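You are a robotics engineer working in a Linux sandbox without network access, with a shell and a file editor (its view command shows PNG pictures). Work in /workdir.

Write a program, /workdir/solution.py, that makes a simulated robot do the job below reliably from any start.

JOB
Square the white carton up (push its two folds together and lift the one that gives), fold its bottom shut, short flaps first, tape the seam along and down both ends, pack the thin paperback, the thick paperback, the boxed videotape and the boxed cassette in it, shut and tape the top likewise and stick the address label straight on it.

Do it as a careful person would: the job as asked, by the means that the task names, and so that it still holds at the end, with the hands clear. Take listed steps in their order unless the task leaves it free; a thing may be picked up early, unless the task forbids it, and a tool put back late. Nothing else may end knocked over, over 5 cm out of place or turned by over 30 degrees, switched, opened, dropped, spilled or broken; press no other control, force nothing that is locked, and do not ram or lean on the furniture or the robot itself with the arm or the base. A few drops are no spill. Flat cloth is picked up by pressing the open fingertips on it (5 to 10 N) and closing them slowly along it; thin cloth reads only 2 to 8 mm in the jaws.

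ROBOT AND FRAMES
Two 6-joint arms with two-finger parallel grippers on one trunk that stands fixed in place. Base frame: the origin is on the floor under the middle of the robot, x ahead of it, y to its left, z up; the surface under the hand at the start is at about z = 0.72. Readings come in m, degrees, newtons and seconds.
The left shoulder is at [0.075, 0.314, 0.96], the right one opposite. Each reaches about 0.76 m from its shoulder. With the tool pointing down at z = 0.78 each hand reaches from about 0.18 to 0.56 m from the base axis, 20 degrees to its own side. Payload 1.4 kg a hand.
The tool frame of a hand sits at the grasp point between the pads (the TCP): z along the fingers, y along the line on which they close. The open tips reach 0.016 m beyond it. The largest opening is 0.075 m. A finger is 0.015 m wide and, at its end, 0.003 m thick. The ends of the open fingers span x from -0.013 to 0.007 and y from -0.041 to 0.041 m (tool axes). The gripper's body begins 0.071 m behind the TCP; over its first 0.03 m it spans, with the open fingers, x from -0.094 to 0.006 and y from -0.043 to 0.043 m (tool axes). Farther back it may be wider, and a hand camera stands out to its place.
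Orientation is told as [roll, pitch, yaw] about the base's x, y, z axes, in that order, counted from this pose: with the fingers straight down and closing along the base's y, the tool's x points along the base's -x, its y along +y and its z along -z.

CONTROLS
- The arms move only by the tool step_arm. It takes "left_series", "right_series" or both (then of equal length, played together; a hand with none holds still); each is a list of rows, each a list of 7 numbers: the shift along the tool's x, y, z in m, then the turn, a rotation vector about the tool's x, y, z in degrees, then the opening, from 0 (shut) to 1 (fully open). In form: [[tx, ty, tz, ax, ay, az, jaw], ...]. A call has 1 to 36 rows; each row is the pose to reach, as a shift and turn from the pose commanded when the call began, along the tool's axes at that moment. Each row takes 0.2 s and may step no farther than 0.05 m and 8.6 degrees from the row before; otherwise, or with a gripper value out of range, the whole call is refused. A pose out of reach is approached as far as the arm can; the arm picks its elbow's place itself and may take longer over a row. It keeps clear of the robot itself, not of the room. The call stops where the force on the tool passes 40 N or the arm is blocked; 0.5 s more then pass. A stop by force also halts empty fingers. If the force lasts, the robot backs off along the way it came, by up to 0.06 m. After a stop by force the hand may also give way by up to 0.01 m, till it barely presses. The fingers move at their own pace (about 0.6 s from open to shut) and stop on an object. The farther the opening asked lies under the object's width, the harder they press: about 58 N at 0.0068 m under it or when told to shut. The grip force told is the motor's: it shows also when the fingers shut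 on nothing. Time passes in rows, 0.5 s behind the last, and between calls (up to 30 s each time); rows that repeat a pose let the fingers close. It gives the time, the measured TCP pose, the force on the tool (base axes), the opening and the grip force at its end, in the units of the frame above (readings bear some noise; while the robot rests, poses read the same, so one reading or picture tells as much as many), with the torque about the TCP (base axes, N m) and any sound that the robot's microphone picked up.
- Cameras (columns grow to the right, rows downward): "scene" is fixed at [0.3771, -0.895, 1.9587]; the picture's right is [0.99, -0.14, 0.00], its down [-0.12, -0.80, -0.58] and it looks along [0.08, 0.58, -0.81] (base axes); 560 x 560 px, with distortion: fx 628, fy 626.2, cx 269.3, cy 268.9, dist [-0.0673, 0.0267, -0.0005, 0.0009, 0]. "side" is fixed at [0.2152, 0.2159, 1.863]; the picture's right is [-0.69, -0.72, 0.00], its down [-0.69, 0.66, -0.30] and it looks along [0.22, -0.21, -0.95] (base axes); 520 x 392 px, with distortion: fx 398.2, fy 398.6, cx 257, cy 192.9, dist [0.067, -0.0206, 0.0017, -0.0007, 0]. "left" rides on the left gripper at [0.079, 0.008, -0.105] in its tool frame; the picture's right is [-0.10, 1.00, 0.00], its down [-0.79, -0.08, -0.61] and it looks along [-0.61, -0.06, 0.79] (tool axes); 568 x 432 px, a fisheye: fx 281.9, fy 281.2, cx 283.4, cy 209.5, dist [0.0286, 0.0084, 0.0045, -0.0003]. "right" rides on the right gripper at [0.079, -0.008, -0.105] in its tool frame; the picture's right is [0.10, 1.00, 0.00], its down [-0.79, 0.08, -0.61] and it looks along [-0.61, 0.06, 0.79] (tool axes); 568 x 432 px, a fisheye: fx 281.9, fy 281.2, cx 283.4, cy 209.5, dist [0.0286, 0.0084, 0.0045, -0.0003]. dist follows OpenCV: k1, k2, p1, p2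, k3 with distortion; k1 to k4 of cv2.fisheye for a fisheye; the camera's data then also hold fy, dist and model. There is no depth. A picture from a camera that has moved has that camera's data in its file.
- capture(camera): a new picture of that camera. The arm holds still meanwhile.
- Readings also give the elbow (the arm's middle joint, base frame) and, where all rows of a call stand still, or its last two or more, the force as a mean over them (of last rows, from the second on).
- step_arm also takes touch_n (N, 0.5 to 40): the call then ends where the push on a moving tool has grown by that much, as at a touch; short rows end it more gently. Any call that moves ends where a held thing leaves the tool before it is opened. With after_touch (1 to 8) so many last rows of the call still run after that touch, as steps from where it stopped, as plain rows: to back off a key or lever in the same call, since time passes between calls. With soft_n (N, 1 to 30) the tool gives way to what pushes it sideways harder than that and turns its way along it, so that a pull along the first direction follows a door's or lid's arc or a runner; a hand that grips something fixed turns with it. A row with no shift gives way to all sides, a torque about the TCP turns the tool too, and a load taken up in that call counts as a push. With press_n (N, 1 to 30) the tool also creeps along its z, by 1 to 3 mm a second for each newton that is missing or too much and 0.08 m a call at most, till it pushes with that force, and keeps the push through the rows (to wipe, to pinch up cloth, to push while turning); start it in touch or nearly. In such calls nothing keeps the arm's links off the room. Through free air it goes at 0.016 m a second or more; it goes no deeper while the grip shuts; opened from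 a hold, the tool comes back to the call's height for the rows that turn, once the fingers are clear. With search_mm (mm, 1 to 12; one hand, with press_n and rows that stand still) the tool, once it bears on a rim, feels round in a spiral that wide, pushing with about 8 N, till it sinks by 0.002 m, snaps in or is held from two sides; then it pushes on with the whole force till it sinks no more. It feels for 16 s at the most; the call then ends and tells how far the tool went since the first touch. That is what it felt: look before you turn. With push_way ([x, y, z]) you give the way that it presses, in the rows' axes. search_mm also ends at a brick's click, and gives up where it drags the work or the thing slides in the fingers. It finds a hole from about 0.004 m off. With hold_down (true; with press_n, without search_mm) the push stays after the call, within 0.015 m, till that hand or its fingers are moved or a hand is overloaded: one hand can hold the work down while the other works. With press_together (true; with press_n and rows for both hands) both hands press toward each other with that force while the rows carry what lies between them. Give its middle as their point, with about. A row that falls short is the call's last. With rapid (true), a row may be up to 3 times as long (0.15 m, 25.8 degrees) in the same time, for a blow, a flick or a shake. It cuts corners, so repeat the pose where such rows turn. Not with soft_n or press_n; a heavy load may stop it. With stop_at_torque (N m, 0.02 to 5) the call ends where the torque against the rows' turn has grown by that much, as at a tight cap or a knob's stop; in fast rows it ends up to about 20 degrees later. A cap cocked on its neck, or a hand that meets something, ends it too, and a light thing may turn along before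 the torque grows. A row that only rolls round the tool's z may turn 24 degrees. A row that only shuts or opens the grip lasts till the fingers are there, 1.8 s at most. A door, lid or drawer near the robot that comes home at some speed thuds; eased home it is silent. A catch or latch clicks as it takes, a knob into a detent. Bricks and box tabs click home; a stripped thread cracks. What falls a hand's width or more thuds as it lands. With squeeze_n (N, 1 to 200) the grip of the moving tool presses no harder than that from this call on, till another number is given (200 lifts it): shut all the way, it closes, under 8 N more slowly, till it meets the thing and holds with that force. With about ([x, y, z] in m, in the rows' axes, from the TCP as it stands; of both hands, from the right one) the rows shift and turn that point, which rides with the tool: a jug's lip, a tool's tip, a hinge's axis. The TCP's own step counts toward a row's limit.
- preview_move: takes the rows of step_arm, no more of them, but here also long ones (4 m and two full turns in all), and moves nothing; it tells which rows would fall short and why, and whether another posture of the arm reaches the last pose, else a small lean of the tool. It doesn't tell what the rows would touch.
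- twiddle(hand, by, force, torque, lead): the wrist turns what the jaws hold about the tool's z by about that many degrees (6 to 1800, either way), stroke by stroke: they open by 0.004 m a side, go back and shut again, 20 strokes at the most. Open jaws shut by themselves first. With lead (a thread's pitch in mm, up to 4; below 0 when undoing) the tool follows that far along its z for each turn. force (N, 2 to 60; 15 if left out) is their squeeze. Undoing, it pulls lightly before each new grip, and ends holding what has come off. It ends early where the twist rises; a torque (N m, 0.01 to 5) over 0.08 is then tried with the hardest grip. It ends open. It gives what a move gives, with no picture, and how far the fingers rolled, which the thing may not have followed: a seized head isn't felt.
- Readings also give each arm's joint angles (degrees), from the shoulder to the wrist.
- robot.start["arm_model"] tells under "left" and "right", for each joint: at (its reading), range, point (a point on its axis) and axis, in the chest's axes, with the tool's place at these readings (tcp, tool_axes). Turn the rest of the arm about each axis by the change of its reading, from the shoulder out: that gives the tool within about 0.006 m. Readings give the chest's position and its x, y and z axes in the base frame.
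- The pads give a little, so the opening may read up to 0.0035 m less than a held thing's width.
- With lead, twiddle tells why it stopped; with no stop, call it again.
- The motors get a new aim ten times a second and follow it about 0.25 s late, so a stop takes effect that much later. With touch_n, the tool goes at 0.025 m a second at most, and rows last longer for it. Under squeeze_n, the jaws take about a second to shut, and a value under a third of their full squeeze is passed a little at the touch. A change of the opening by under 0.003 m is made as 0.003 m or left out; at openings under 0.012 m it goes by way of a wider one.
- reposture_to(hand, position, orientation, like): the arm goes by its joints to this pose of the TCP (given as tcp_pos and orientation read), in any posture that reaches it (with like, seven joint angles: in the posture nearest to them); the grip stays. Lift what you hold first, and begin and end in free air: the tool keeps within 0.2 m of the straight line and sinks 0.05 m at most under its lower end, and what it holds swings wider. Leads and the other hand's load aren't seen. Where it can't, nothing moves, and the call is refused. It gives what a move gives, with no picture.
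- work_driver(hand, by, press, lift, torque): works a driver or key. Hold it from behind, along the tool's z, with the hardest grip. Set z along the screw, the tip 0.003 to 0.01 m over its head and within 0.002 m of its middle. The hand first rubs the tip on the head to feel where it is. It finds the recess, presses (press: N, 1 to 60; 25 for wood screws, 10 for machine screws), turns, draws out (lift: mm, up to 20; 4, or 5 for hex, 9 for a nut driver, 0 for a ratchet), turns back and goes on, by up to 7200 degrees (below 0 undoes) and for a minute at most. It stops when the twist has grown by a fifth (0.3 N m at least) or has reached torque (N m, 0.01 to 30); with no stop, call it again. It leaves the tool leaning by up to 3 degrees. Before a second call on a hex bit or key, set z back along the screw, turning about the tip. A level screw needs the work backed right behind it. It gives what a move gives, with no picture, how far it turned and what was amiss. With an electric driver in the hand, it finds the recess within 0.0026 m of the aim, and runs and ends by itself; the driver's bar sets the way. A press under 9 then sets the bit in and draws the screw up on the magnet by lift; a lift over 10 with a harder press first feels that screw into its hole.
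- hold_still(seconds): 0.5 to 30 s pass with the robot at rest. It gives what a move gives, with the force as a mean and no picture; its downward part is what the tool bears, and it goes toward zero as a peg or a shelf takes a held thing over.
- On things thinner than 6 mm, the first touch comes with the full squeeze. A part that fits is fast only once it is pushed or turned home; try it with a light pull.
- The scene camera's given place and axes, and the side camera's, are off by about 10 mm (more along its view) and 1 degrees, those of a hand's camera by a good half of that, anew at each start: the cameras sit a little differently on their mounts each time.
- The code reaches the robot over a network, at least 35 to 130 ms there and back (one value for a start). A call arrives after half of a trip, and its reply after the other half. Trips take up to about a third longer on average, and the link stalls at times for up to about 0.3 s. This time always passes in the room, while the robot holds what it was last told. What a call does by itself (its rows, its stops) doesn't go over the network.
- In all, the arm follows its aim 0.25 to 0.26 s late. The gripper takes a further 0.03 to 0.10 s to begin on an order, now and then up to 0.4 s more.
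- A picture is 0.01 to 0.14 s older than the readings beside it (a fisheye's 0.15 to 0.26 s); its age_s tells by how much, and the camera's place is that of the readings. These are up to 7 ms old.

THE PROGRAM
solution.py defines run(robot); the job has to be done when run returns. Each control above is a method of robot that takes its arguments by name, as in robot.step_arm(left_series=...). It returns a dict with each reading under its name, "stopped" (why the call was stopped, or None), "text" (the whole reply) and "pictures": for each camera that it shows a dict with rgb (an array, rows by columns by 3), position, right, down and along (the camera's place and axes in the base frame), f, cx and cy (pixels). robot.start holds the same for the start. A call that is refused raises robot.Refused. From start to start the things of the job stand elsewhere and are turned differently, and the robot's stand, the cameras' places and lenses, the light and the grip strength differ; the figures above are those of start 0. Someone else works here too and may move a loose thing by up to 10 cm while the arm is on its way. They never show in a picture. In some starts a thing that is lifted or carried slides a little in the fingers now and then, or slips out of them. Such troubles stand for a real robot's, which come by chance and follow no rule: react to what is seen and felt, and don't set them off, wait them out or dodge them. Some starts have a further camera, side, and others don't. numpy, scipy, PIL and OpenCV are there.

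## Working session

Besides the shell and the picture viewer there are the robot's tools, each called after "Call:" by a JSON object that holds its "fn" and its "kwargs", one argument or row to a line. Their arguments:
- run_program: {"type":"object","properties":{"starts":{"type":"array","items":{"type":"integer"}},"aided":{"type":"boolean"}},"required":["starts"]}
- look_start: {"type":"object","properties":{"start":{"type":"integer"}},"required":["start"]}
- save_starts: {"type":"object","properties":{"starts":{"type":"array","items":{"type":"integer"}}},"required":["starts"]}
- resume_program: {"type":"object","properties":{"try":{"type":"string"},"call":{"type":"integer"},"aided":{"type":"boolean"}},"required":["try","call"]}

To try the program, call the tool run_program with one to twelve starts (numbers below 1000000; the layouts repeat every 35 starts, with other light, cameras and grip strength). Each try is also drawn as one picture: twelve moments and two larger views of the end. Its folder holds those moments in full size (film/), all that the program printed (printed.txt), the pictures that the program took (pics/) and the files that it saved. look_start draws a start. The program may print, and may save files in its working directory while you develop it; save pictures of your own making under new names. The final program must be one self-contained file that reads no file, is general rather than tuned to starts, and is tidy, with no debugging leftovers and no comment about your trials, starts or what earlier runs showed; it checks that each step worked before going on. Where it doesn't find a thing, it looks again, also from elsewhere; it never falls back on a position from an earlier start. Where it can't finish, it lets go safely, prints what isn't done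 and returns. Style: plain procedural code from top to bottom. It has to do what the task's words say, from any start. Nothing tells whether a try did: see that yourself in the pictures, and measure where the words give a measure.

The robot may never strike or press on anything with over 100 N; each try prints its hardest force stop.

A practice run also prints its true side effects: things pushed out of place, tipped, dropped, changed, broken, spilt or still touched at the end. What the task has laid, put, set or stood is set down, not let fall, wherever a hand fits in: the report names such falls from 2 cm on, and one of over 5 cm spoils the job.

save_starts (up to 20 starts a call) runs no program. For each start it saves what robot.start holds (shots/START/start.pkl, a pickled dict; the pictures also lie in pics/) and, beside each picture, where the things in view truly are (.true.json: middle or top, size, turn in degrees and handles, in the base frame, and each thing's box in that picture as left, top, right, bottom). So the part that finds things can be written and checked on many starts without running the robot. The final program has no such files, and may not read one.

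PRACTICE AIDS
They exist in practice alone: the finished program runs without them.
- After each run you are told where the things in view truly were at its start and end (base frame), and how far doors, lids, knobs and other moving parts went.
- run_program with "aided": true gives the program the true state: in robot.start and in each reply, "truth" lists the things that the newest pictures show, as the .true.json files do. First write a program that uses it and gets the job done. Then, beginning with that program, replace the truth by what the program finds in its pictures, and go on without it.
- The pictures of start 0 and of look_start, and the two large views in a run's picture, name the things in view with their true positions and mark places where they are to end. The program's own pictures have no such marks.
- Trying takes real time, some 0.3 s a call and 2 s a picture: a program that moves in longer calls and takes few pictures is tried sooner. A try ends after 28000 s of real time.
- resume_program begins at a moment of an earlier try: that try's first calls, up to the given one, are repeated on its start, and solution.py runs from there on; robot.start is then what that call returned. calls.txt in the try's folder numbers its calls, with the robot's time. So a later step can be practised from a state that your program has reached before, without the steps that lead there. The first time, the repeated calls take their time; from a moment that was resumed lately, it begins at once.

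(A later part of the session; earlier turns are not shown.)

```bash
cd /workdir && cat src/base.py src/move.py
```

```text
import functools
import math
import re
import numpy as np
import cv2
from scipy.spatial.transform import Rotation

HANDS = ("left", "right")
DOWN = np.diag([-1.0, 1.0, -1.0])
EX, EY, EZ = np.eye(3)
TABLE = 0.72
FINGER_END = np.array([0, 0, 0.016])
S = {}


class Trouble(Exception):
    """A step that can't be done."""


class Again(Trouble):
    """A step that has to be begun anew."""


class Dropped(Again):
    """A thing has slipped out of the fingers."""


def vec(*a):
    return np.array(a, float)


def unit(v):
    v = np.asarray(v, float)
    return v / np.linalg.norm(v)


def sind(a):
    return math.sin(math.radians(a))


def cosd(a):
    return math.cos(math.radians(a))


def heading(v):
    return math.degrees(math.atan2(v[1], v[0]))


def wrapped(angle, period=360):
    return (angle + period / 2) % period - period / 2


def rot(axis, deg):
    return turned(unit(axis) * deg)


def rotvec(R):
    return np.degrees(Rotation.from_matrix(R).as_rotvec())


def turned(degrees):
    """The rotation that a rotation vector stands for."""
    return cv2.Rodrigues(np.radians(degrees))[0]


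def square(M):
    """The rotation nearest to M."""
    U, _, V = np.linalg.svd(M)
    return U @ V


def axes(z, x=None, y=None):
    """Tool axes from the fingers' direction and a wish for the tool's x or y."""
    z = unit(z)
    if x is not None:
        y = unit(np.cross(z, x))
    else:
        y = unit(np.asarray(y, float) - z * np.dot(y, z))
    return np.column_stack([np.cross(y, z), y, z])


# ---------------------------------------------------------------- arm model

JOINTS = [0, 1, 3, 4, 5, 6]
UPRIGHT = vec(0, 0, 90, 0, 90, 0)
SOFT = np.degrees(1 / vec(250, 320, 300, 17, 14, 8))    # degrees by which a motor yields to 1 N m
FLEX = vec(0.07, 0.05, 0.08, 0.28, 0.7, 0.8)            # degrees by which a link then bends, unseen by the motor


def chain(points, dirs, angles, p, R):
    """Turns a tool pose and the joints themselves about the joints, from the shoulder out."""
    T, t, new_points, new_dirs = np.eye(3), np.zeros(3), [], []
    for a, c, d in zip(dirs, points, np.radians(angles)):
        new_points.append(T @ c + t)
        new_dirs.append(T @ a)
        J = cv2.Rodrigues(a * d)[0]
        t = t + T @ (c - J @ c)
        T = T @ J
    return T @ p + t, T @ R, np.array(new_points), np.array(new_dirs)


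def load_arms(start):
    chest, A = np.array(start["chest position"]), np.array(start["chest axes"]).T
    for h in HANDS:
        m = start["arm_model"][h]
        rest = chain(chest + np.array(m["point"])[JOINTS] @ A.T, [unit(A @ m["axis"][j]) for j in JOINTS],
                     UPRIGHT - np.array(m["at"])[JOINTS], chest + A @ m["tcp"], square(A @ np.array(m["tool_axes"]).T))
        S[h] = dict(rest=rest, shoulder=rest[2][0], range=np.array(m["range"])[JOINTS], offset=np.zeros(6),
                    base=(np.zeros(3), np.eye(3)))


def forward(h, q):
    """TCP, tool axes, joint points and joint axes at the joint angles q."""
    p, R, points, dirs = S[h]["rest"]
    p, R, points, dirs = chain(points, dirs, q - UPRIGHT, p, R)
    t, T = S[h]["base"]
    return T @ p + t, T @ R, points @ T.T + t, dirs @ T.T


def solve(h, p, R):
    """Joint angles for poses, and the least room (degrees) left to a joint's limit; below 0 if out of reach."""
    tcp, R0, pts, dirs = S[h]["rest"]
    t, T = S[h]["base"]
    p, R = (p - t) @ T, T.T @ R
    side = dirs[0, 2]
    wrist = vec(pts[4, 0], pts[4, 1], pts[5, 2])
    W = p + R @ (R0.T @ (wrist - tcp)) - pts[0]
    psi = np.arctan2(W[..., 1], W[..., 0])
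    M = R @ R0.T
    c, s = np.cos(psi)[..., None], np.sin(psi)[..., None]
    r0, r1, r2 = c * M[..., 0, :] + s * M[..., 1, :], c * M[..., 1, :] - s * M[..., 0, :], M[..., 2, :]
    pitch, yaw = np.arctan2(-r2[..., 0], r0[..., 0]), np.arcsin(np.clip(r1[..., 0], -1, 1))
    roll = np.arctan2(-r1[..., 2], r1[..., 1])
    link = wrist[0] - pts[3, 0]
    x = np.hypot(W[..., 0], W[..., 1]) - link * np.cos(pitch) - (pts[1, 0] - pts[0, 0])
    z = W[..., 2] + link * np.sin(pitch) - (pts[1, 2] - pts[0, 2])
    upper, fore = pts[2, 2] - pts[1, 2], (pts[3] - pts[2])[[0, 2]]
    lower = np.linalg.norm(fore)
    cos = (x * x + z * z - upper ** 2 - lower ** 2) / (2 * upper * lower)
    bend = np.arccos(np.clip(cos, -1, 1))
    q2 = np.arctan2(x, z) - np.arctan2(lower * np.sin(bend), upper + lower * np.cos(bend))
    q3 = bend + math.atan2(fore[1], fore[0])
    q = np.degrees(np.stack([side * psi, q2, q3, pitch - q2 - q3 + math.pi / 2, math.pi / 2 - side * yaw, side * roll], -1))
    low, high = S[h]["range"].T + S[h]["offset"]
    room = np.minimum(np.minimum(q - low, high - q).min(-1), np.degrees(bend) - 20)
    return q, np.where(cos > 1, -20 - 100 * (cos - 1), room)


def droop(h, q):
    """Degrees by which the links bend under their own weight."""
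    p, R, points, dirs = forward(h, q)
    torque = np.zeros(6)
    for k, weight, at in ((2, 10, points[1:3].mean(0)), (3, 9, points[2:4].mean(0)), (4, 4, points[4]), (5, 4, points[5]),
                          (6, 7, p + R @ vec(-0.03, 0, -0.09))):
        torque[:k] -= weight * (dirs[:k, 0] * (at[1] - points[:k, 1]) - dirs[:k, 1] * (at[0] - points[:k, 0]))
    return FLEX * torque


def give(h, q, force, at):
    """Degrees by which the joints give way while the hand pushes with a force at a point."""
    _, _, points, dirs = forward(h, q)
    return np.cross(dirs, at - points) @ force * (SOFT + FLEX)


# ---------------------------------------------------------------- room for a hand

def line(a, b, n, radius):
    t = np.arange(n)[:, None] / (n - 1)
    return np.append(a, radius) * (1 - t) + np.append(b, radius) * t


@functools.lru_cache(None)
def hand_balls(jaw):
    """Balls (x, y, z, radius) in the tool frame that outline the fingers and the palm."""
    w, parts = jaw * 0.0375, []
    for s in (-1, 1):
        for x0, x1, x2 in ((0.007, 0.007, 0.005), (0.001, -0.013, -0.035), (-0.005, -0.033, -0.075)):
            parts += [line((x0, s * (w + 0.0023), 0.016), (x1, s * (w + 0.009), -0.014), 4, 0),
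                      line((x1, s * (w + 0.009), -0.014), (x2, s * (w + 0.028), -0.06), 5, 0),
                      line((x0, s * w, 0.016), (x2, s * w, -0.06), 5, 0)]
    return np.vstack(parts + [line((-0.088, y, -0.08), (-0.008, y, -0.08), 5, 0.016) for y in (-0.03, 0, 0.03)])


WRIST = np.vstack([line((-0.044, 0, -0.11), (-0.044, 0, -0.19), 4, 0.032), line((0, 0, -0.124), (0.07, 0, -0.122), 6, 0.007),
                   [(0.086, 0, -0.118, 0.022)]])


def arm_balls(h, p, R, jaw, q=None):
    """Balls in the base frame that outline the hand, what it holds, and last the wrist and the arm."""
    balls = np.vstack([hand_balls(round(jaw, 1))] + S[h]["load"] + [WRIST])
    _, _, points, dirs = forward(h, solve(h, p, R)[0] if q is None else q)
    wrist, up = p + R @ vec(-0.044, 0, -0.166), dirs[4] * S[h]["rest"][3][4, 2]
    return np.vstack([np.c_[p + balls[:, :3] @ R.T, balls[:, 3]], line(wrist + 0.05 * up, wrist + 0.08 * up, 2, 0.045),
                      line(points[3], wrist + 0.06 * up, 3, 0.04), line(points[2], points[3], 7, 0.042),
                      line(points[1], points[2], 7, 0.042)])


def box(centre, size, R=np.eye(3)):
    return np.asarray(centre, float), np.asarray(size, float) / 2, R


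def gap(balls, boxes):
    """The least distance from balls to boxes; below 0 where they overlap."""
    if not boxes:
        return 1.0
    centre, half, R = (np.array(part) for part in zip(*boxes))
    q = np.abs((balls[:, :3] - centre[:, None]) @ R) - half[:, None]
    return (np.sqrt((np.maximum(q, 0) ** 2).sum(2)) + np.minimum(q.max(2), 0) - balls[:, 3]).min()


def between(a, b):
    """The least distance between two sets of balls."""
    return (np.linalg.norm(a[:, None, :3] - b[None, :, :3], axis=2) - a[:, None, 3] - b[None, :, 3]).min()


# ---------------------------------------------------------------- moving

def note(r):
    """Keeps a reply, and where the hands truly are."""
    S["last"] = r
    for h in HANDS:
        m = S[h]
        m["read"] = np.array(r[h + "_joint angles"])[JOINTS]
        m["width"], m["force"] = r[h + "_width"], np.array(r[h + "_wrist_force"])
        m["lag"] = m.get("sent", m["read"]) - m["read"]
        place(h)
    return r


def place(h):
    m = S[h]
    m["q"] = m["read"] + m["offset"] + droop(h, m["read"]) - FLEX / SOFT * m["lag"]
    m["p"], m["R"] = forward(h, m["q"])[:2]


def stay(h):
    """Follows the robot when it makes the pose that it has reached its command."""
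    m = S[h]
    m["sent"] = m["read"]
    m["aim"] = forward(h, m["read"] + m["offset"] + droop(h, m["read"]))[:2]


def renew(h):
    """Makes the pose that a hand has reached its command, so that the command is known again."""
    r = S["last"]
    try:
        r = S["robot"].reposture_to(hand=h, position=r[h + "_tcp_pos"], orientation=r[h + "_orientation"], like=r[h + "_joint angles"])
    except S["robot"].Refused:
        return
    stay(h)
    note(r)
    S[h]["unsure"] = False


def begin(robot):
    S["robot"] = robot
    S["room"] = {"table": [box((0.6, 0, TABLE - 0.05), (0.75, 2, 0.1))], "trunk": [box((-0.04, 0, 0.66), (0.4, 0.9, 0.4))]}
    S["fixed"] = [name for name in robot.start["pictures"] if name not in HANDS]
    S.update({name: {} for name in S["fixed"]})
    load_arms(robot.start)
    note(robot.start)
    for h in HANDS:
        stay(h)
        S[h].update(jaw=min(1.0, S[h]["width"] / 0.075), load=[], weight=None, unsure=False)


def blend(a, b, t):
    return a[0] + t * (b[0] - a[0]), a[1] @ Rotation.from_rotvec(t * Rotation.from_matrix(a[1].T @ b[1]).as_rotvec()).as_matrix()


def within_reach(h, p, R, margin=4.0):
    """The axes R, pitched as little as needed for the arm to reach p."""
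    if solve(h, p, R)[1] >= margin:
        return R
    pitches = np.array(sorted(range(-70, 71), key=abs))
    across = unit(np.cross(EZ, p - S[h]["shoulder"]))
    choices = Rotation.from_rotvec(np.radians(pitches)[:, None] * across).as_matrix() @ R
    room = solve(h, p, choices)[1]
    return choices[np.argmax(np.minimum(room, margin))]


def play(tracks, **options):
    """Runs rows of true (position, axes, jaw) for one or both hands."""
    for k in range(0, len(next(iter(tracks.values()))), 36):
        series = {}
        for h, track in tracks.items():
            m = S[h]
            p0, R0 = forward(h, m["sent"])[:2]
            series[h + "_series"] = []
            for p, R, m["jaw"] in track[k:k + 36]:
                q = solve(h, p, R)[0]
                m["sent"], m["aim"] = q - m["offset"] - droop(h, q), (p, R)
                if m["weight"]:
                    m["sent"] = m["sent"] + give(h, q, m["weight"][0] * EZ, p + R @ m["weight"][1])
                p, R = forward(h, m["sent"])[:2]
                series[h + "_series"].append(np.r_[R0.T @ (p - p0), rotvec(R0.T @ R), m["jaw"]].tolist())
        r = S["robot"].step_arm(**series, **options)
        if not r["stopped"] and "out of reach" in r["text"]:
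            r["stopped"] = "out of reach"
        for h in (HANDS if "passed its limit" in r["stopped"] else tracks) if r["stopped"] else ():
            S[h]["read"] = np.array(r[h + "_joint angles"])[JOINTS]
            stay(h)
        note(r)
        for h in HANDS:
            S[h]["unsure"] |= bool(r["stopped"]) and "passed its limit" not in r["stopped"]
            if S[h]["load"] and (S[h]["width"] < 0.008 or f"({h} hand): the held thing left" in (r["stopped"] or "")):
                S[h].update(load=[], weight=None)
                raise Dropped(f"the {h} hand lost what it held")
        if r["stopped"]:
            done = k + int(re.search(r"row (\d+)|$", r["stopped"])[1] or 36)
            if "left the tool" in r["stopped"] and done < len(track):
                return go(**{h: track[done:] for h, track in tracks.items()}, **options)
            break
    return r


def rows(ways, step, turn):
    """Cuts lists of way points, one list for each hand, into rows that are short enough."""
    now = {h: (*S[h]["aim"], S[h]["jaw"]) for h in ways}
    tracks = {h: [] for h in ways}
    for k in range(max(len(w) for w in ways.values())):
        to = {}
        for h, w in ways.items():
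            given = (tuple(w[k]) + (None, None))[:3] if k < len(w) else (None, None, None)
            to[h] = tuple(old if new is None else new for old, new in zip(now[h], given))
        n = max(max(1, math.ceil(np.linalg.norm(to[h][0] - now[h][0]) / step - 1e-6),
                    math.ceil(np.linalg.norm(rotvec(now[h][1].T @ to[h][1])) / turn - 1e-6)) for h in ways)
        for h in ways:
            tracks[h] += [(*blend(now[h], to[h], (i + 1) / n), to[h][2]) for i in range(n)]
        now = to
    return tracks


def go(left=None, right=None, step=0.03, turn=7.0, rest=0, **options):
    """Moves through lists of way points (position, axes, jaw); None keeps a part as it is."""
    ways = {h: w if isinstance(w, list) else [w] for h, w in (("left", left), ("right", right)) if w is not None}
    tracks = {h: [(p, within_reach(h, p, R), jaw) for p, R, jaw in track] for h, track in rows(ways, step, turn).items()}
    return play({h: track + track[-1:] * rest for h, track in rows(tracks, 0.047, 8.1).items()}, **options)


def other(h):
    return HANDS[1 - HANDS.index(h)]


def obstacles(*without):
    return [b for name, boxes in S["room"].items() if name not in without for b in boxes]


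def route(h, goal, margin=0.025):
    """Way points to a pose along straight lines of the joints, with a detour where something is in the way."""
    jaw, boxes = max(S[h]["jaw"], goal[2]), obstacles()
    fellow = arm_balls(other(h), *S[other(h)]["aim"], S[other(h)]["jaw"])[::2]

    def clearance(q):
        balls = arm_balls(h, *forward(h, q)[:2], jaw, q)
        return min(gap(balls, boxes), between(balls[::2], fellow) - 0.02)

    def joints(p, R, up=0.0, back=0.0):
        p = p + up * EZ + back * unit((S[h]["shoulder"] - p) * vec(1, 1, 0))
        low, high = S[h]["range"].T + S[h]["offset"]
        return np.clip(solve(h, p, within_reach(h, p, R, 8))[0], low + 5, high - 5)

    a, b = S[h]["aim"], (goal[0], within_reach(h, *goal[:2]))
    qa, qb = solve(h, *a)[0], solve(h, *b)[0]
    ca, cb = min(margin, clearance(qa)), min(margin, clearance(qb))
    detours = [[]]
    for up, back in ((0.04, 0), (0.08, 0), (0.08, 0.06), (0.13, 0.03), (0.13, 0.1), (0.2, 0.06), (0.2, 0.14), (0.27, 0.1)):
        ua, ub = joints(*a, up, back * 0.5), joints(*b, up, back * 0.5)
        detours += [[ub], [ua], [ua, ub], [ua, joints(*blend(a, b, 0.5), up * 1.3, back), ub]]
    best = (-1.0, None)
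    for via in detours:
        stops = [qa] + via + [qb]
        path = np.vstack([np.linspace(p, q, 2 + int(np.abs(q - p).max() / 5))[1:] for p, q in zip(stops, stops[1:])])
        worst = 0.0
        for i in np.random.default_rng(0).permutation(len(path)):
            need = min(margin, ca + 0.0006 * np.abs(path[i] - qa).max(), cb + 0.0006 * np.abs(path[i] - qb).max())
            worst = min(worst, clearance(path[i]) - need)
            if worst < best[0]:
                break
        if worst > best[0]:
            best = (worst, path)
        if worst > -0.002:
            break
    return [forward(h, q)[:2] + (goal[2],) for q in best[1][:-1]] + [b + (goal[2],)]


def travel(h, goal, **options):
    return go(**{h: route(h, goal)}, step=0.045, turn=8.0, **options)


def finger(p, R, jaw, side=0):
    """The way point that puts the outer corner of one finger's end (side 1 or -1), or the point between both, at p."""
    return np.asarray(p) - R @ vec(0.001, side * (jaw * 0.0375 + 0.0023), 0.016), R, jaw


def finger_now(h, side=0):
    return S[h]["p"] + S[h]["R"] @ vec(0.001, side * (S[h]["width"] / 2 + 0.0023), 0.016)


def moved(way, shift, jaw=None):
    return way[0] + shift, way[1], way[2] if jaw is None else jaw


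def ease(h, ways, *without):
    """How well a hand can take way points: the least of its room in the joints (3 mm a degree) and its gap to things."""
    least, boxes = 1.0, obstacles(*without)
    for p, R, jaw in ways:
        q, room = solve(h, p, R)
        if room < 0:
            return room / 1000
        least = min(least, room / 300, gap(arm_balls(h, p, R, jaw, q), boxes))
    return least


def leaning(h, way, force, at=None):
    """The way point to command so that the hand stays at `way` while it pushes with `force` at the point `at`."""
    p, R = way[:2]
    q = solve(h, p, within_reach(h, p, R))[0]
    p0, R0 = forward(h, q)[:2]
    p1, R1 = forward(h, q + give(h, q, force, p + R @ FINGER_END if at is None else at))[:2]
    return (p + p1 - p0, R1 @ R0.T @ R) + tuple(way[2:])


def settle(most=0.025, times=2, **ways):
    """Commands beyond way points by what the soft arms lack, till the fingertips are there."""
    for _ in range(times):
        moves = {}
        for h, (p, R, jaw) in ways.items():
            lack = p + R @ FINGER_END - S[h]["p"] - S[h]["R"] @ FINGER_END
            beyond = S[h]["aim"][0] + 0.9 * lack - p
            if np.linalg.norm(lack) > 0.0025:
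                moves[h] = (p + beyond * min(1.0, most / np.linalg.norm(beyond)), S[h]["aim"][1], jaw)
        if not moves or S["last"]["stopped"]:
            return
        go(**moves, step=0.012)


def reach_to(h, way, times=3, step=0.015):
    """Goes to a way point from near by, commanding beyond it by what the hand lacks."""
    m = S[h]
    lack = m["aim"][0] - m["p"] + (m["aim"][1] - m["R"]) @ FINGER_END
    go(**{h: moved(way, lack * vec(0.8, 0.8, 0))}, step=step, rest=1)
    settle(times=times, **{h: way})


def let_go(h, jaw, *shifts):
    """Opens a hand where it is, and draws it away."""
    S[h].update(load=[], weight=None)
    p, R = S[h]["aim"]
    go(**{h: [(p, R)] + [(p, R, jaw)] * 3 + [(p + shift,) for shift in shifts]}, step=0.02)


def withdraw():
    """Lets the hands go slack and lifts them off whatever they touch."""
    for h in HANDS:
        go(**{h: (S[h]["p"], S[h]["R"])}, step=0.02)
        if not S[h]["load"]:
            let_go(h, min(1.0, S[h]["width"] / 0.075 + 0.25), 0.03 * (EZ - S[h]["R"][:, 2]))


def search(merit, starts, spread, tries=120):
    """The numbers near one of the starts that have the most merit, and that merit."""
    dice = np.random.default_rng(1)
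    best = sorted(((merit(vec(*x)), vec(*x)) for x in starts), key=lambda b: -b[0])[:3]
    for k in range(tries):
        i = k % len(best) if k < 0.6 * tries else int(np.argmax([b[0] for b in best]))
        x = best[i][1] + dice.normal(size=len(spread)) * spread * (1.1 - k / tries) * (dice.random(len(spread)) < 0.7)
        best[i] = max(best[i], (merit(x), x), key=lambda b: b[0])
    return max(best, key=lambda b: b[0])[::-1]
```

```bash
cd /workdir && cat src/cam.py src/calib.py src/see.py src/carton.py
```

```text
# ---------------------------------------------------------------- cameras

def camera(name, pic):
    """A picture with its lens and its place."""
    return dict(name=name, rgb=np.asarray(pic["rgb"]), at=np.array(pic["position"], float),
                R=square(np.column_stack([pic["right"], pic["down"], pic["along"]])),
                f=vec(pic["f"], pic.get("fy", pic["f"])), c=vec(pic["cx"], pic["cy"]),
                dist=np.array(pic["dist"], float))


def project(cam, points):
    """Pixels of points in the base frame."""
    P, k = (np.asarray(points, float) - cam["at"]) @ cam["R"], cam["dist"]
    if cam["name"] in HANDS:
        side = np.maximum(np.hypot(P[..., 0], P[..., 1]), 1e-9)
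        angle = np.arctan2(side, P[..., 2])
        s = np.minimum(angle * angle, 2.0)
        xy = P[..., :2] * (angle * (1 + s * (k[0] + s * (k[1] + s * (k[2] + s * k[3])))) / side)[..., None]
    else:
        x, y = (P[..., i] / np.maximum(P[..., 2], 0.01) for i in (0, 1))
        s = np.minimum(x * x + y * y, 1.0)
        g = 1 + s * (k[0] + s * (k[1] + s * k[4]))
        xy = np.stack([x * g + 2 * k[2] * x * y + k[3] * (s + 2 * x * x), y * g + k[2] * (s + 2 * y * y) + 2 * k[3] * x * y], -1)
    return xy * cam["f"] + cam["c"]


def rays(cam, pixels):
    """The lines of sight through pixels, in the camera's axes."""
    K = np.array([[cam["f"][0], 0, cam["c"][0]], [0, cam["f"][1], cam["c"][1]], [0, 0, 1]])
    lens = cv2.fisheye if cam["name"] in HANDS else cv2
    xy = lens.undistortPoints(np.asarray(pixels, float).reshape(-1, 1, 2), K, cam["dist"])[:, 0]
    d = np.c_[xy, np.ones(len(xy))]
    return d / np.linalg.norm(d, axis=1, keepdims=True)


def sample(cam, image, pixels):
    """An image's values at a table of pixels, and where these are in view and not hidden."""
    u, v = pixels[..., 0].astype(np.float32), pixels[..., 1].astype(np.float32)
    hidden = cv2.remap(cam["hidden"], u, v, cv2.INTER_LINEAR, borderValue=255)
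    return cv2.remap(image, u, v, cv2.INTER_LINEAR), hidden == 0


def shadow(cam, balls, grow):
    """The mask of the pixels that balls hide."""
    mask = np.zeros(cam["rgb"].shape[:2], np.uint8)
    far = np.linalg.norm(balls[:, :3] - cam["at"], axis=1)
    for (u, v), d, r in zip(project(cam, balls[:, :3]), far, balls[:, 3] + grow):
        if d > r + 0.01:
            cv2.circle(mask, (int(u), int(v)), int(cam["f"][0] * r / d), 255, -1)
    return mask


def look(name):
    """A new picture, with the camera's true place and the mask of what the robot itself hides."""
    cam = camera(name, S["robot"].capture(camera=name)["pictures"][name])
    if name in HANDS:
        cam["q"] = S[name]["q"]
    if "mount" in S[name]:
        p, R = (S[name]["p"], S[name]["R"]) if name in HANDS else (np.zeros(3), np.eye(3))
        cam["at"], cam["R"] = p + R @ S[name]["mount"][0], R @ S[name]["mount"][1]
    cam["hidden"] = np.zeros(cam["rgb"].shape[:2], np.uint8)
    for h in HANDS:
        m = S[h]
        balls = arm_balls(h, m["p"], m["R"], m["width"] / 0.075, m["q"])
        if h == name:
            cam["hidden"] |= shadow(cam, balls[:len(hand_balls(1.0))], 0.008)
        else:
            cam["hidden"] |= shadow(cam, balls, 0.015)
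    return cam


# ---------------------------------------------------------------- calibration

SURVEY = [(-21, 10, 85, 75, 70, -5), (-17, 13, 74, 75, 88, -79), (10, -2, 122, 27, 125, -71),
          (5, 15, 70, 80, 100, 80), (13, -30, 120, 73, 93, 69), (22, -15, 115, 52, 65, 5),
          (35, -8, 87, 78, 79, 77), (47, 7, 103, 64, 92, 35), (46, -1, 70, 76, 127, -87)]
BASE_PITCH = -0.6


def features(cam):
    """Lines of sight (camera axes) and descriptors of a picture's features."""
    grey = cv2.createCLAHE(2.0, (4, 4)).apply(cv2.cvtColor(cam["rgb"], cv2.COLOR_RGB2GRAY))
    keys, found = cv2.SIFT_create(1500, contrastThreshold=0.02).detectAndCompute(grey, 255 - cam["hidden"])
    return rays(cam, np.array([k.pt for k in keys]) - 0.25), np.sqrt(found / found.sum(1, keepdims=True))


def matches(cams):
    """Features seen in two pictures: the pictures' numbers and the two lines of sight."""
    found, parts = [features(c) for c in cams], []
    for i, (a, about_a) in enumerate(found):
        for j, (b, about_b) in enumerate(found[:i]):
            unlike = np.maximum(1 - about_a @ about_b.T, 0)
            best, two = unlike.argmin(1), np.partition(unlike, 1, axis=1)
            sure = np.flatnonzero((two[:, 0] < 0.64 * two[:, 1]) & (unlike.argmin(0)[best] == np.arange(len(best))))
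            parts.append((np.full(len(sure), i), np.full(len(sure), j), a[sure], b[best[sure]]))
    return [np.concatenate(part) for part in zip(*parts)]


def misses(at, R, i, j, a, b):
    """By how many pixels pairs of lines of sight miss each other."""
    a, b, t = np.einsum("nij,nj->ni", R[i], a), np.einsum("nij,nj->ni", R[j], b), at[j] - at[i]
    ta, tb = np.cross(t, a), np.cross(t, b)
    return 300 * (ta * b).sum(1) / np.sqrt((ta * ta + tb * tb).sum(1) + 1e-9)


def robust_step(errors, x, prior, scale):
    """One step of least squares that discounts errors beyond scale and keeps x within about prior."""
    e = errors(x)
    J = np.array([errors(x + d) - e for d in np.diag(prior) * 1e-3]).T * 1e3
    dx = np.zeros(len(x))
    for _ in range(4):
        w = (1 + ((e + J @ dx) / scale) ** 2) ** -2.0 / scale ** 2
        dx = -np.linalg.solve((J.T * w) @ J + np.eye(len(x)), J.T @ (w * e) + x / prior)
    return x + dx * prior


def calibrate(cams):
    """Finds the joints' zero errors, the cameras' mounts and the arms' bases that make all pictures agree."""
    given = {}
    for c in cams:
        h = c["name"]
        p, R = forward(h, c["q"] - droop(h, c["q"]))[:2] if h in HANDS else (np.zeros(3), np.eye(3))
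        given.setdefault(h, []).append(np.c_[R.T @ c["R"], R.T @ (c["at"] - p)])
    given = {name: np.median(mounts, 0) for name, mounts in given.items()}

    def mount(name, x):
        return given[name][:, 3] + x[:3], turned(x[3:]) @ square(given[name][:, :3])

    def poses(x):
        for h, z in zip(HANDS, x[:34].reshape(2, 17)):
            T = turned(vec(z[15], z[16] + BASE_PITCH, 0))
            S[h].update(offset=z[:6], mount=mount(h, z[6:12]), base=(S[h]["shoulder"] + z[12:15] - T @ S[h]["shoulder"], T))
        for c, own in zip(cams, x[34:].reshape(-1, 6)):
            m = S[c["name"]]
            if c["name"] in HANDS:
                p, R = forward(c["name"], c["q"] + m["offset"])[:2]
                c["at"], c["R"] = p + R @ m["mount"][0] + own[:3], turned(own[3:]) @ R @ m["mount"][1]
            else:
                c["at"], c["R"] = m["mount"] = mount(c["name"], own)
        return np.array([c["at"] for c in cams]), np.array([c["R"] for c in cams])

    pairs = matches(cams)
    arm = [1, 0.7, 1, 2.5, 2.5, 2.5] + [0.005] * 3 + [0.5] * 3 + [0.006, 0.006, 0.004, 0.5, 0.5]
    prior = np.concatenate([arm, arm] + [np.repeat((0.0007, 0.08) if c["name"] in HANDS else (0.03, 2), 3) for c in cams])
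    x = np.zeros(len(prior))
    for scale in (12, 8, 6, 4, 3, 2, 1.5, 1, 0.7, 0.5, 0.5):
        near = np.abs(misses(*poses(x), *pairs)) < 4 * scale + 2
        pairs = [part[near] for part in pairs]
        x = robust_step(lambda x: misses(*poses(x), *pairs), x, prior, scale)
    agree = np.abs(misses(*poses(x), *pairs)) < 0.7
    for h in HANDS:
        place(h)
        S[h]["aim"] = forward(h, S[h]["sent"] + S[h]["offset"] + droop(h, S[h]["sent"]))[:2]
    return agree.sum() > 800 and agree.mean() > 0.6


def survey():
    """Pictures of the table from many postures of both arms."""
    cams = [look(name) for name in S["fixed"]]
    for pair in zip(SURVEY[::-1], SURVEY):
        go(**{h: [forward(h, q)[:2] + (1.0,) for q in np.linspace(solve(h, *S[h]["aim"])[0], to, 7)[1:]]
              for h, to in zip(HANDS, pair)}, step=0.045, turn=8, rest=1)
        cams += [look(h) for h in HANDS]
    return cams


# ---------------------------------------------------------------- finding flat shapes

def paint(cam, kind):
    """How pale, light, blue, warm or red the pixels of a picture are."""
    if kind not in cam:
        r, g, b = np.log(cam["rgb"].astype(np.float32) + 8).transpose(2, 0, 1)
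        cam.update(pale=np.minimum(r, np.minimum(g, b)), light=(r + g) / 2, blue=b - (r + g) / 2, warm=r - b, red=r - g)
    return cam[kind]


def from_above(cams, kind, points):
    """The pictures laid over each other at a table of points; nearer cameras count more."""
    total, weights = 0.0, 1e-9
    for cam in cams:
        values, seen = sample(cam, paint(cam, kind), project(cam, points))
        weight = seen / ((points - cam["at"]) ** 2).sum(2) ** 1.5
        total, weights = total + values * weight, weights + weight
    return (total / weights).astype(np.float32), np.float32(weights > 1e-6)


def oblong(x, y, length, width):
    return vec(x, y) + vec([1, 1], [-1, 1], [-1, -1], [1, -1]) * vec(length, width) / 2


def disc(x, y, radius):
    return np.array([(x + radius * cosd(a), y + radius * sind(a)) for a in range(0, 360, 15)])


def contrast_at(cams, shapes, centre, reach, yaws, pixel):
    """The place and turn at which shapes (height, paint, weight, outline) stand out most, and how much."""
    n, k = round(reach / pixel), round(max(np.linalg.norm(s[3], axis=1).max() for s in shapes) / pixel) + 6
    steps = np.arange(-n - k, n + k + 1) * pixel
    score = np.zeros((len(yaws), 2 * n + 1, 2 * n + 1))
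    for z, kind, weight, outline in shapes:
        values, seen = from_above(cams, kind, vec(*centre[:2], z) + steps[:, None, None] * EX + steps[:, None] * EY)
        around = cv2.GaussianBlur(values, (0, 0), 2) / np.maximum(cv2.GaussianBlur(seen, (0, 0), 2), 1e-3)
        detail = np.clip((values - around) * seen, -0.2, 0.2)
        for i, yaw in enumerate(yaws):
            corners = (outline @ rot(EZ, yaw)[:2, :2].T / pixel + k + 0.375)[:, ::-1]
            mask = cv2.fillConvexPoly(np.zeros((8 * k + 4, 8 * k + 4), np.uint8), np.int32(np.round(corners * 64)), 1, shift=4)
            mask = cv2.resize(np.float32(mask), (2 * k + 1, 2 * k + 1), interpolation=cv2.INTER_AREA)
            edge = mask - cv2.GaussianBlur(mask, (0, 0), 2)
            score[i] += weight * cv2.matchTemplate(detail, edge / (edge * edge).sum(), cv2.TM_CCORR)
    i, x, y = np.unravel_index(score.argmax(), score.shape)
    return vec(centre[0] + (x - n) * pixel, centre[1] + (y - n) * pixel, TABLE), float(yaws[i]), float(score.max())


def find(cams, shapes, centre, reach, yaw=0, turn=180):
    """Searches coarsely and then finely; gives the place on the table, the turn and the contrast."""
    at, yaw, _ = contrast_at(cams, shapes, centre, reach, yaw + np.arange(-turn, turn + 1, 3), 0.004)
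    at, yaw, _ = contrast_at(cams, shapes, at, 0.008, yaw + np.arange(-3, 3.1, 0.75), 0.002)
    return contrast_at(cams, shapes, at, 0.003, yaw + np.arange(-1, 1.1, 0.25), 0.001)


FLAT = [(0.73, "pale", 1.0, oblong(0, 0, 0.374, 0.276))] + [(0.73, "pale", -0.15, oblong(-0.035, y, 0.006, 0.07)) for y in (-0.1, 0.1)]
GUN = [(0.782, "warm", 0.3, disc(0.129, 0.027, 0.053)), (0.784, "blue", 0.3, disc(0.129, 0.027, 0.036)),
       (0.765, "blue", 1.0, oblong(0, 0, 0.122, 0.026))]
LABEL = [(0.803, "pale", 1.0, oblong(0, 0, 0.114, 0.076))]
ITEMS = {"thin paperback": dict(size=(0.176, 0.02, 0.108), slot=-0.084, paint=("pale", -1.0), weight=2.0, depth=0.022, lane=(-0.02, -0.03, 0.008, -0.002, 0)),
         "thick paperback": dict(size=(0.178, 0.03, 0.11), slot=-0.028, paint=("blue", 1.0), weight=3.0, depth=0.022, lane=(0.012, -0.03, 0.008, -0.002, 0)),
         "boxed videotape": dict(size=(0.19, 0.027, 0.105), slot=0.031, paint=("pale", 0.7), weight=2.5, depth=0.022, lane=(0.018, -0.008, 0.008, -0.002, 0)),
         "boxed cassette": dict(size=(0.109, 0.017, 0.07), slot=0.084, paint=("red", 1.0), weight=0.8, depth=0.015, lane=(0.04, 0.051, 0.045, 0.012, 12))}
RACK_FLOOR = 0.728


def spine(name, y=0.0):
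    item = ITEMS[name]
    return (RACK_FLOOR + item["size"][2], *item["paint"], oblong(0, y, *item["size"][:2]))


def lettering(cam, name, pose, reach=0):
    """The fine detail on an item's spine and so many millimetres round it, and where that is in view."""
    size = ITEMS[name]["size"]
    xs, ys = (np.arange(-n, n + 1) / 1000 for n in (int(500 * s) - 1 + reach for s in size[:2]))
    points = pose[0] + (xs[:, None, None] * EX + ys[:, None] * EY + size[2] / 2 * EZ) @ pose[1].T
    values, seen = sample(cam, paint(cam, "light"), project(cam, points))
    seen = cv2.erode(np.float32(seen), np.ones((3, 3)))
    fine, broad = (cv2.GaussianBlur(values * seen, (0, 0), 1, sigmaY=s) / np.maximum(cv2.GaussianBlur(seen, (0, 0), 1, sigmaY=s), 1e-3) for s in (0.8, 4))
    return np.clip(fine - broad, -0.2, 0.2) * seen, seen


def recognise(cam, name, poses, reach):
    """The pose, shifted by up to reach millimetres, at which an item's spine looks most as it did before; and how much."""
    best = (poses[0], 0.0)
    for at, R in poses:
        detail, seen = lettering(cam, name, (at, R), reach)
        for known in (S["spines"][name], S["spines"][name][::-1, ::-1].copy()):
            product, here, there = (cv2.matchTemplate(a, b, cv2.TM_CCORR) for a, b in (
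                (detail, known), (detail ** 2, np.ones_like(known)), (seen, known ** 2)))
            likeness = product / np.sqrt(np.maximum(here, 0.5) * np.maximum(there, 0.3 * (known ** 2).sum()))
            i, j = np.unravel_index(likeness.argmax(), likeness.shape)
            best = max(best, ((at + R @ vec(i - reach, j - reach, 0) / 1000, R), float(likeness[i, j])), key=lambda b: b[1])
    return best


# ---------------------------------------------------------------- the carton

LONG, WIDE, HIGH, FLAP, CARD = 0.22, 0.15, 0.126, 0.075, 0.0035


def carton(at, R, shear=90.0, flaps=None):
    """A carton's state. R's columns run along the seam, across it and out of the end that is worked on.
    Walls and flaps 0 and 2 are the short ones; flaps[0] are at that end; a flap is shut at 90 degrees."""
    return dict(at=np.array(at, float), R=R, shear=shear, flaps=np.zeros((2, 4)) if flaps is None else np.array(flaps, float))


def lying(centre, yaw, shear):
    d = rot(EZ, yaw) @ EX
    return carton(vec(*centre[:2], TABLE + CARD + WIDE / 2 * sind(shear)), np.column_stack([d, EZ, np.cross(d, EZ)]), shear)


def wall(c, k):
    """The middle of a wall's inner face, and the directions along it and out of it."""
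    d, m, u = c["R"].T
    slant = cosd(c["shear"]) * d + sind(c["shear"]) * m
    middle, along = ((LONG / 2 * d, slant), (WIDE / 2 * slant, -d), (-LONG / 2 * d, -slant), (-WIDE / 2 * slant, d))[k]
    return c["at"] + middle, along, np.cross(along, u)


def flap(c, k, angle, end=0):
    """The middle of a flap's hinge, and the directions along the hinge, up the flap and out of its outer face."""
    middle, along, out = wall(c, k)
    u = c["R"][:, 2] * (1, -1)[end]
    hinge = middle + u * (HIGH / 2 - (CARD, 0)[k % 2])
    return hinge, along, cosd(angle) * u - sind(angle) * out, cosd(angle) * out + sind(angle) * u


def panels(c):
    """The four walls and the eight flaps as boxes."""
    boxes = []
    for k in range(4):
        middle, along, out = wall(c, k)
        boxes.append(box(middle + out * CARD / 2, ((WIDE, LONG)[k % 2], HIGH, CARD), np.column_stack([along, c["R"][:, 2], out])))
    for end, k in np.ndindex(2, 4):
        hinge, along, up, out = flap(c, k, c["flaps"][end, k], end)
        boxes.append(box(hinge + up * FLAP / 2 + out * CARD / 2, ((WIDE - 0.006, LONG)[k % 2], FLAP, CARD), np.column_stack([along, up, out])))
    return boxes


def rims(c):
    """Points round both faces of all panels."""
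    t = np.linspace(-1, 1, 9)[:-1] + 0.125
    ring = np.r_[np.c_[t, -np.ones(8)], np.c_[np.ones(8), t], np.c_[-t, np.ones(8)], np.c_[-np.ones(8), -t]]
    ring = np.array([np.c_[ring, np.full(32, side)] for side in (-1, 1)])
    return np.concatenate([centre + (ring * half) @ R.T for centre, half, R in panels(c)])


def card_paint(cam):
    """How much the pixels of a picture look like white card, lit or in shade."""
    if "card" not in cam:
        colour = np.log(cam["rgb"].astype(np.float32) + 8) - S[cam["name"]].get("cast", 0)
        r, g, b = np.float32(colour).transpose(2, 0, 1)
        tint = np.maximum(np.maximum(g, b) - r, r - b)
        cam["card"] = np.clip((0.42 - tint) / 0.34, 0, 1) * np.clip((np.minimum(r, b) - 3.9) / 1.2, 0, 1)
    return cam["card"]


def outline(cam, c):
    """Which rim points lie on the carton's outline in a picture, and the outline's outward normals there."""
    px = project(cam, rims(c)).reshape(-1, 4, 8, 2)
    along = np.gradient(px, axis=2)
    corners = px[:, :, :1] - along[:, :, :1] / 2
    mask = np.zeros(np.array(cam["hidden"].shape) * 2, np.uint8)
    for face in np.concatenate([corners, px], 2).reshape(len(px), -1, 2):
        cv2.fillPoly(mask, [np.int32(face * 32 + 8)], 1, shift=4)
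    mask = cv2.morphologyEx(mask, cv2.MORPH_CLOSE, np.ones((9, 9), np.uint8))
    px, along = px.reshape(-1, 2), along.reshape(-1, 2)
    normal = along[:, ::-1] * vec(1, -1) / (np.linalg.norm(along, axis=1, keepdims=True) + 1e-9)
    probes = px[:, None] + normal[:, None] * vec(-5, -0.9, 0.9, 5)[:, None]
    inside = cv2.remap(mask, *np.float32(probes * 2 + 0.5).transpose(2, 0, 1), cv2.INTER_NEAREST) > 0
    side = 1 * (inside[:, 1] & ~inside[:, 2:].any(1)) - 1 * (inside[:, 2] & ~inside[:, :2].any(1))
    which = np.flatnonzero((side != 0) & sample(cam, cam["hidden"], probes)[1].all(1))
    return which, normal[which] * side[which, None]


def varied(c, x):
    return carton(c["at"] + x[:3], turned(x[3:6]) @ c["R"], c["shear"] + x[6], c["flaps"] + x[7:].reshape(2, 4))


def fit_carton(cams, c, shift=0.02, turn=6.0, shear=3.0, flaps=(6.0, 2.0), tilt=0.3, rise=0.001, reaches=(24, 16, 10, 6, 4, 3)):
    """Moves a guess of the carton till its outline lies on the edges in the pictures; "seen" is the part that does."""
    prior = np.r_[shift, shift, rise, tilt, tilt, turn, shear, (np.zeros((4, 2)) + flaps).T.ravel()]
    x, seen = np.zeros(15), 0.0
    for reach in reaches:
        now, found, offsets = varied(c, x), [], np.arange(-reach - 2, reach + 3)
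        points = rims(now).reshape(-1, 3)
        for cam in cams:
            which, normal = outline(cam, now)
            if len(which):
                px = project(cam, points[which])
                values, clear = sample(cam, card_paint(cam), px[:, None] + normal[:, None] * offsets[:, None])
                drop = (values[:, :-2] - values[:, 2:]) * (clear[:, :-2] & clear[:, 2:])
                best = 1 + (drop * np.exp(-0.7 * (offsets[1:-1] / reach) ** 2))[:, 1:-1].argmax(1)
                before, peak, after = (drop[np.arange(len(px)), best + i] for i in (-1, 0, 1))
                offset = offsets[best + 1] + np.clip((after - before) / (4 * peak - 2 * before - 2 * after + 1e-6), -1, 1)
                found.append((cam, which, normal, (px * normal).sum(1) + offset, peak > 0.12))
        if not found:
            break

        def errors(x):
            points = rims(varied(c, x)).reshape(-1, 3)
            return np.concatenate([np.where(edge, (project(cam, points[which]) * normal).sum(1) - there, 99)
                                   for cam, which, normal, there, edge in found])
        x = robust_step(errors, x, prior, 0.4 * reach)
        seen = float(np.mean(np.abs(errors(x)) < 1.5))
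    return dict(varied(c, x), seen=seen)


def search_carton(cams, c):
    """The best fit of the carton from the places, up to a hand's length away, at which its rims lie most on white card."""
    points, steps = 0.94 * (rims(c)[:, ::5].reshape(-1, 3) - c["at"]), np.arange(-14, 15) / 100
    shifts = (steps[:, None, None] * EX + steps[:, None] * EY).reshape(-1, 3)
    guesses = []
    for turn in range(-45, 46, 6):
        table = c["at"] + shifts[:, None] + points @ rot(EZ, turn).T
        samples = [sample(cam, np.minimum(card_paint(cam), 0.5), project(cam, table)) for cam in cams]
        white = sum(np.where(seen, values, 0.4).mean(1) for values, seen in samples)
        guesses.append((white.max(), dict(c, at=c["at"] + shifts[white.argmax()], R=rot(EZ, turn) @ c["R"])))
    fits = [fit_carton(cams, guess) for _, guess in sorted(guesses, key=lambda g: -g[0])[:3]]
    return max(fits, key=lambda fit: fit["seen"])
```

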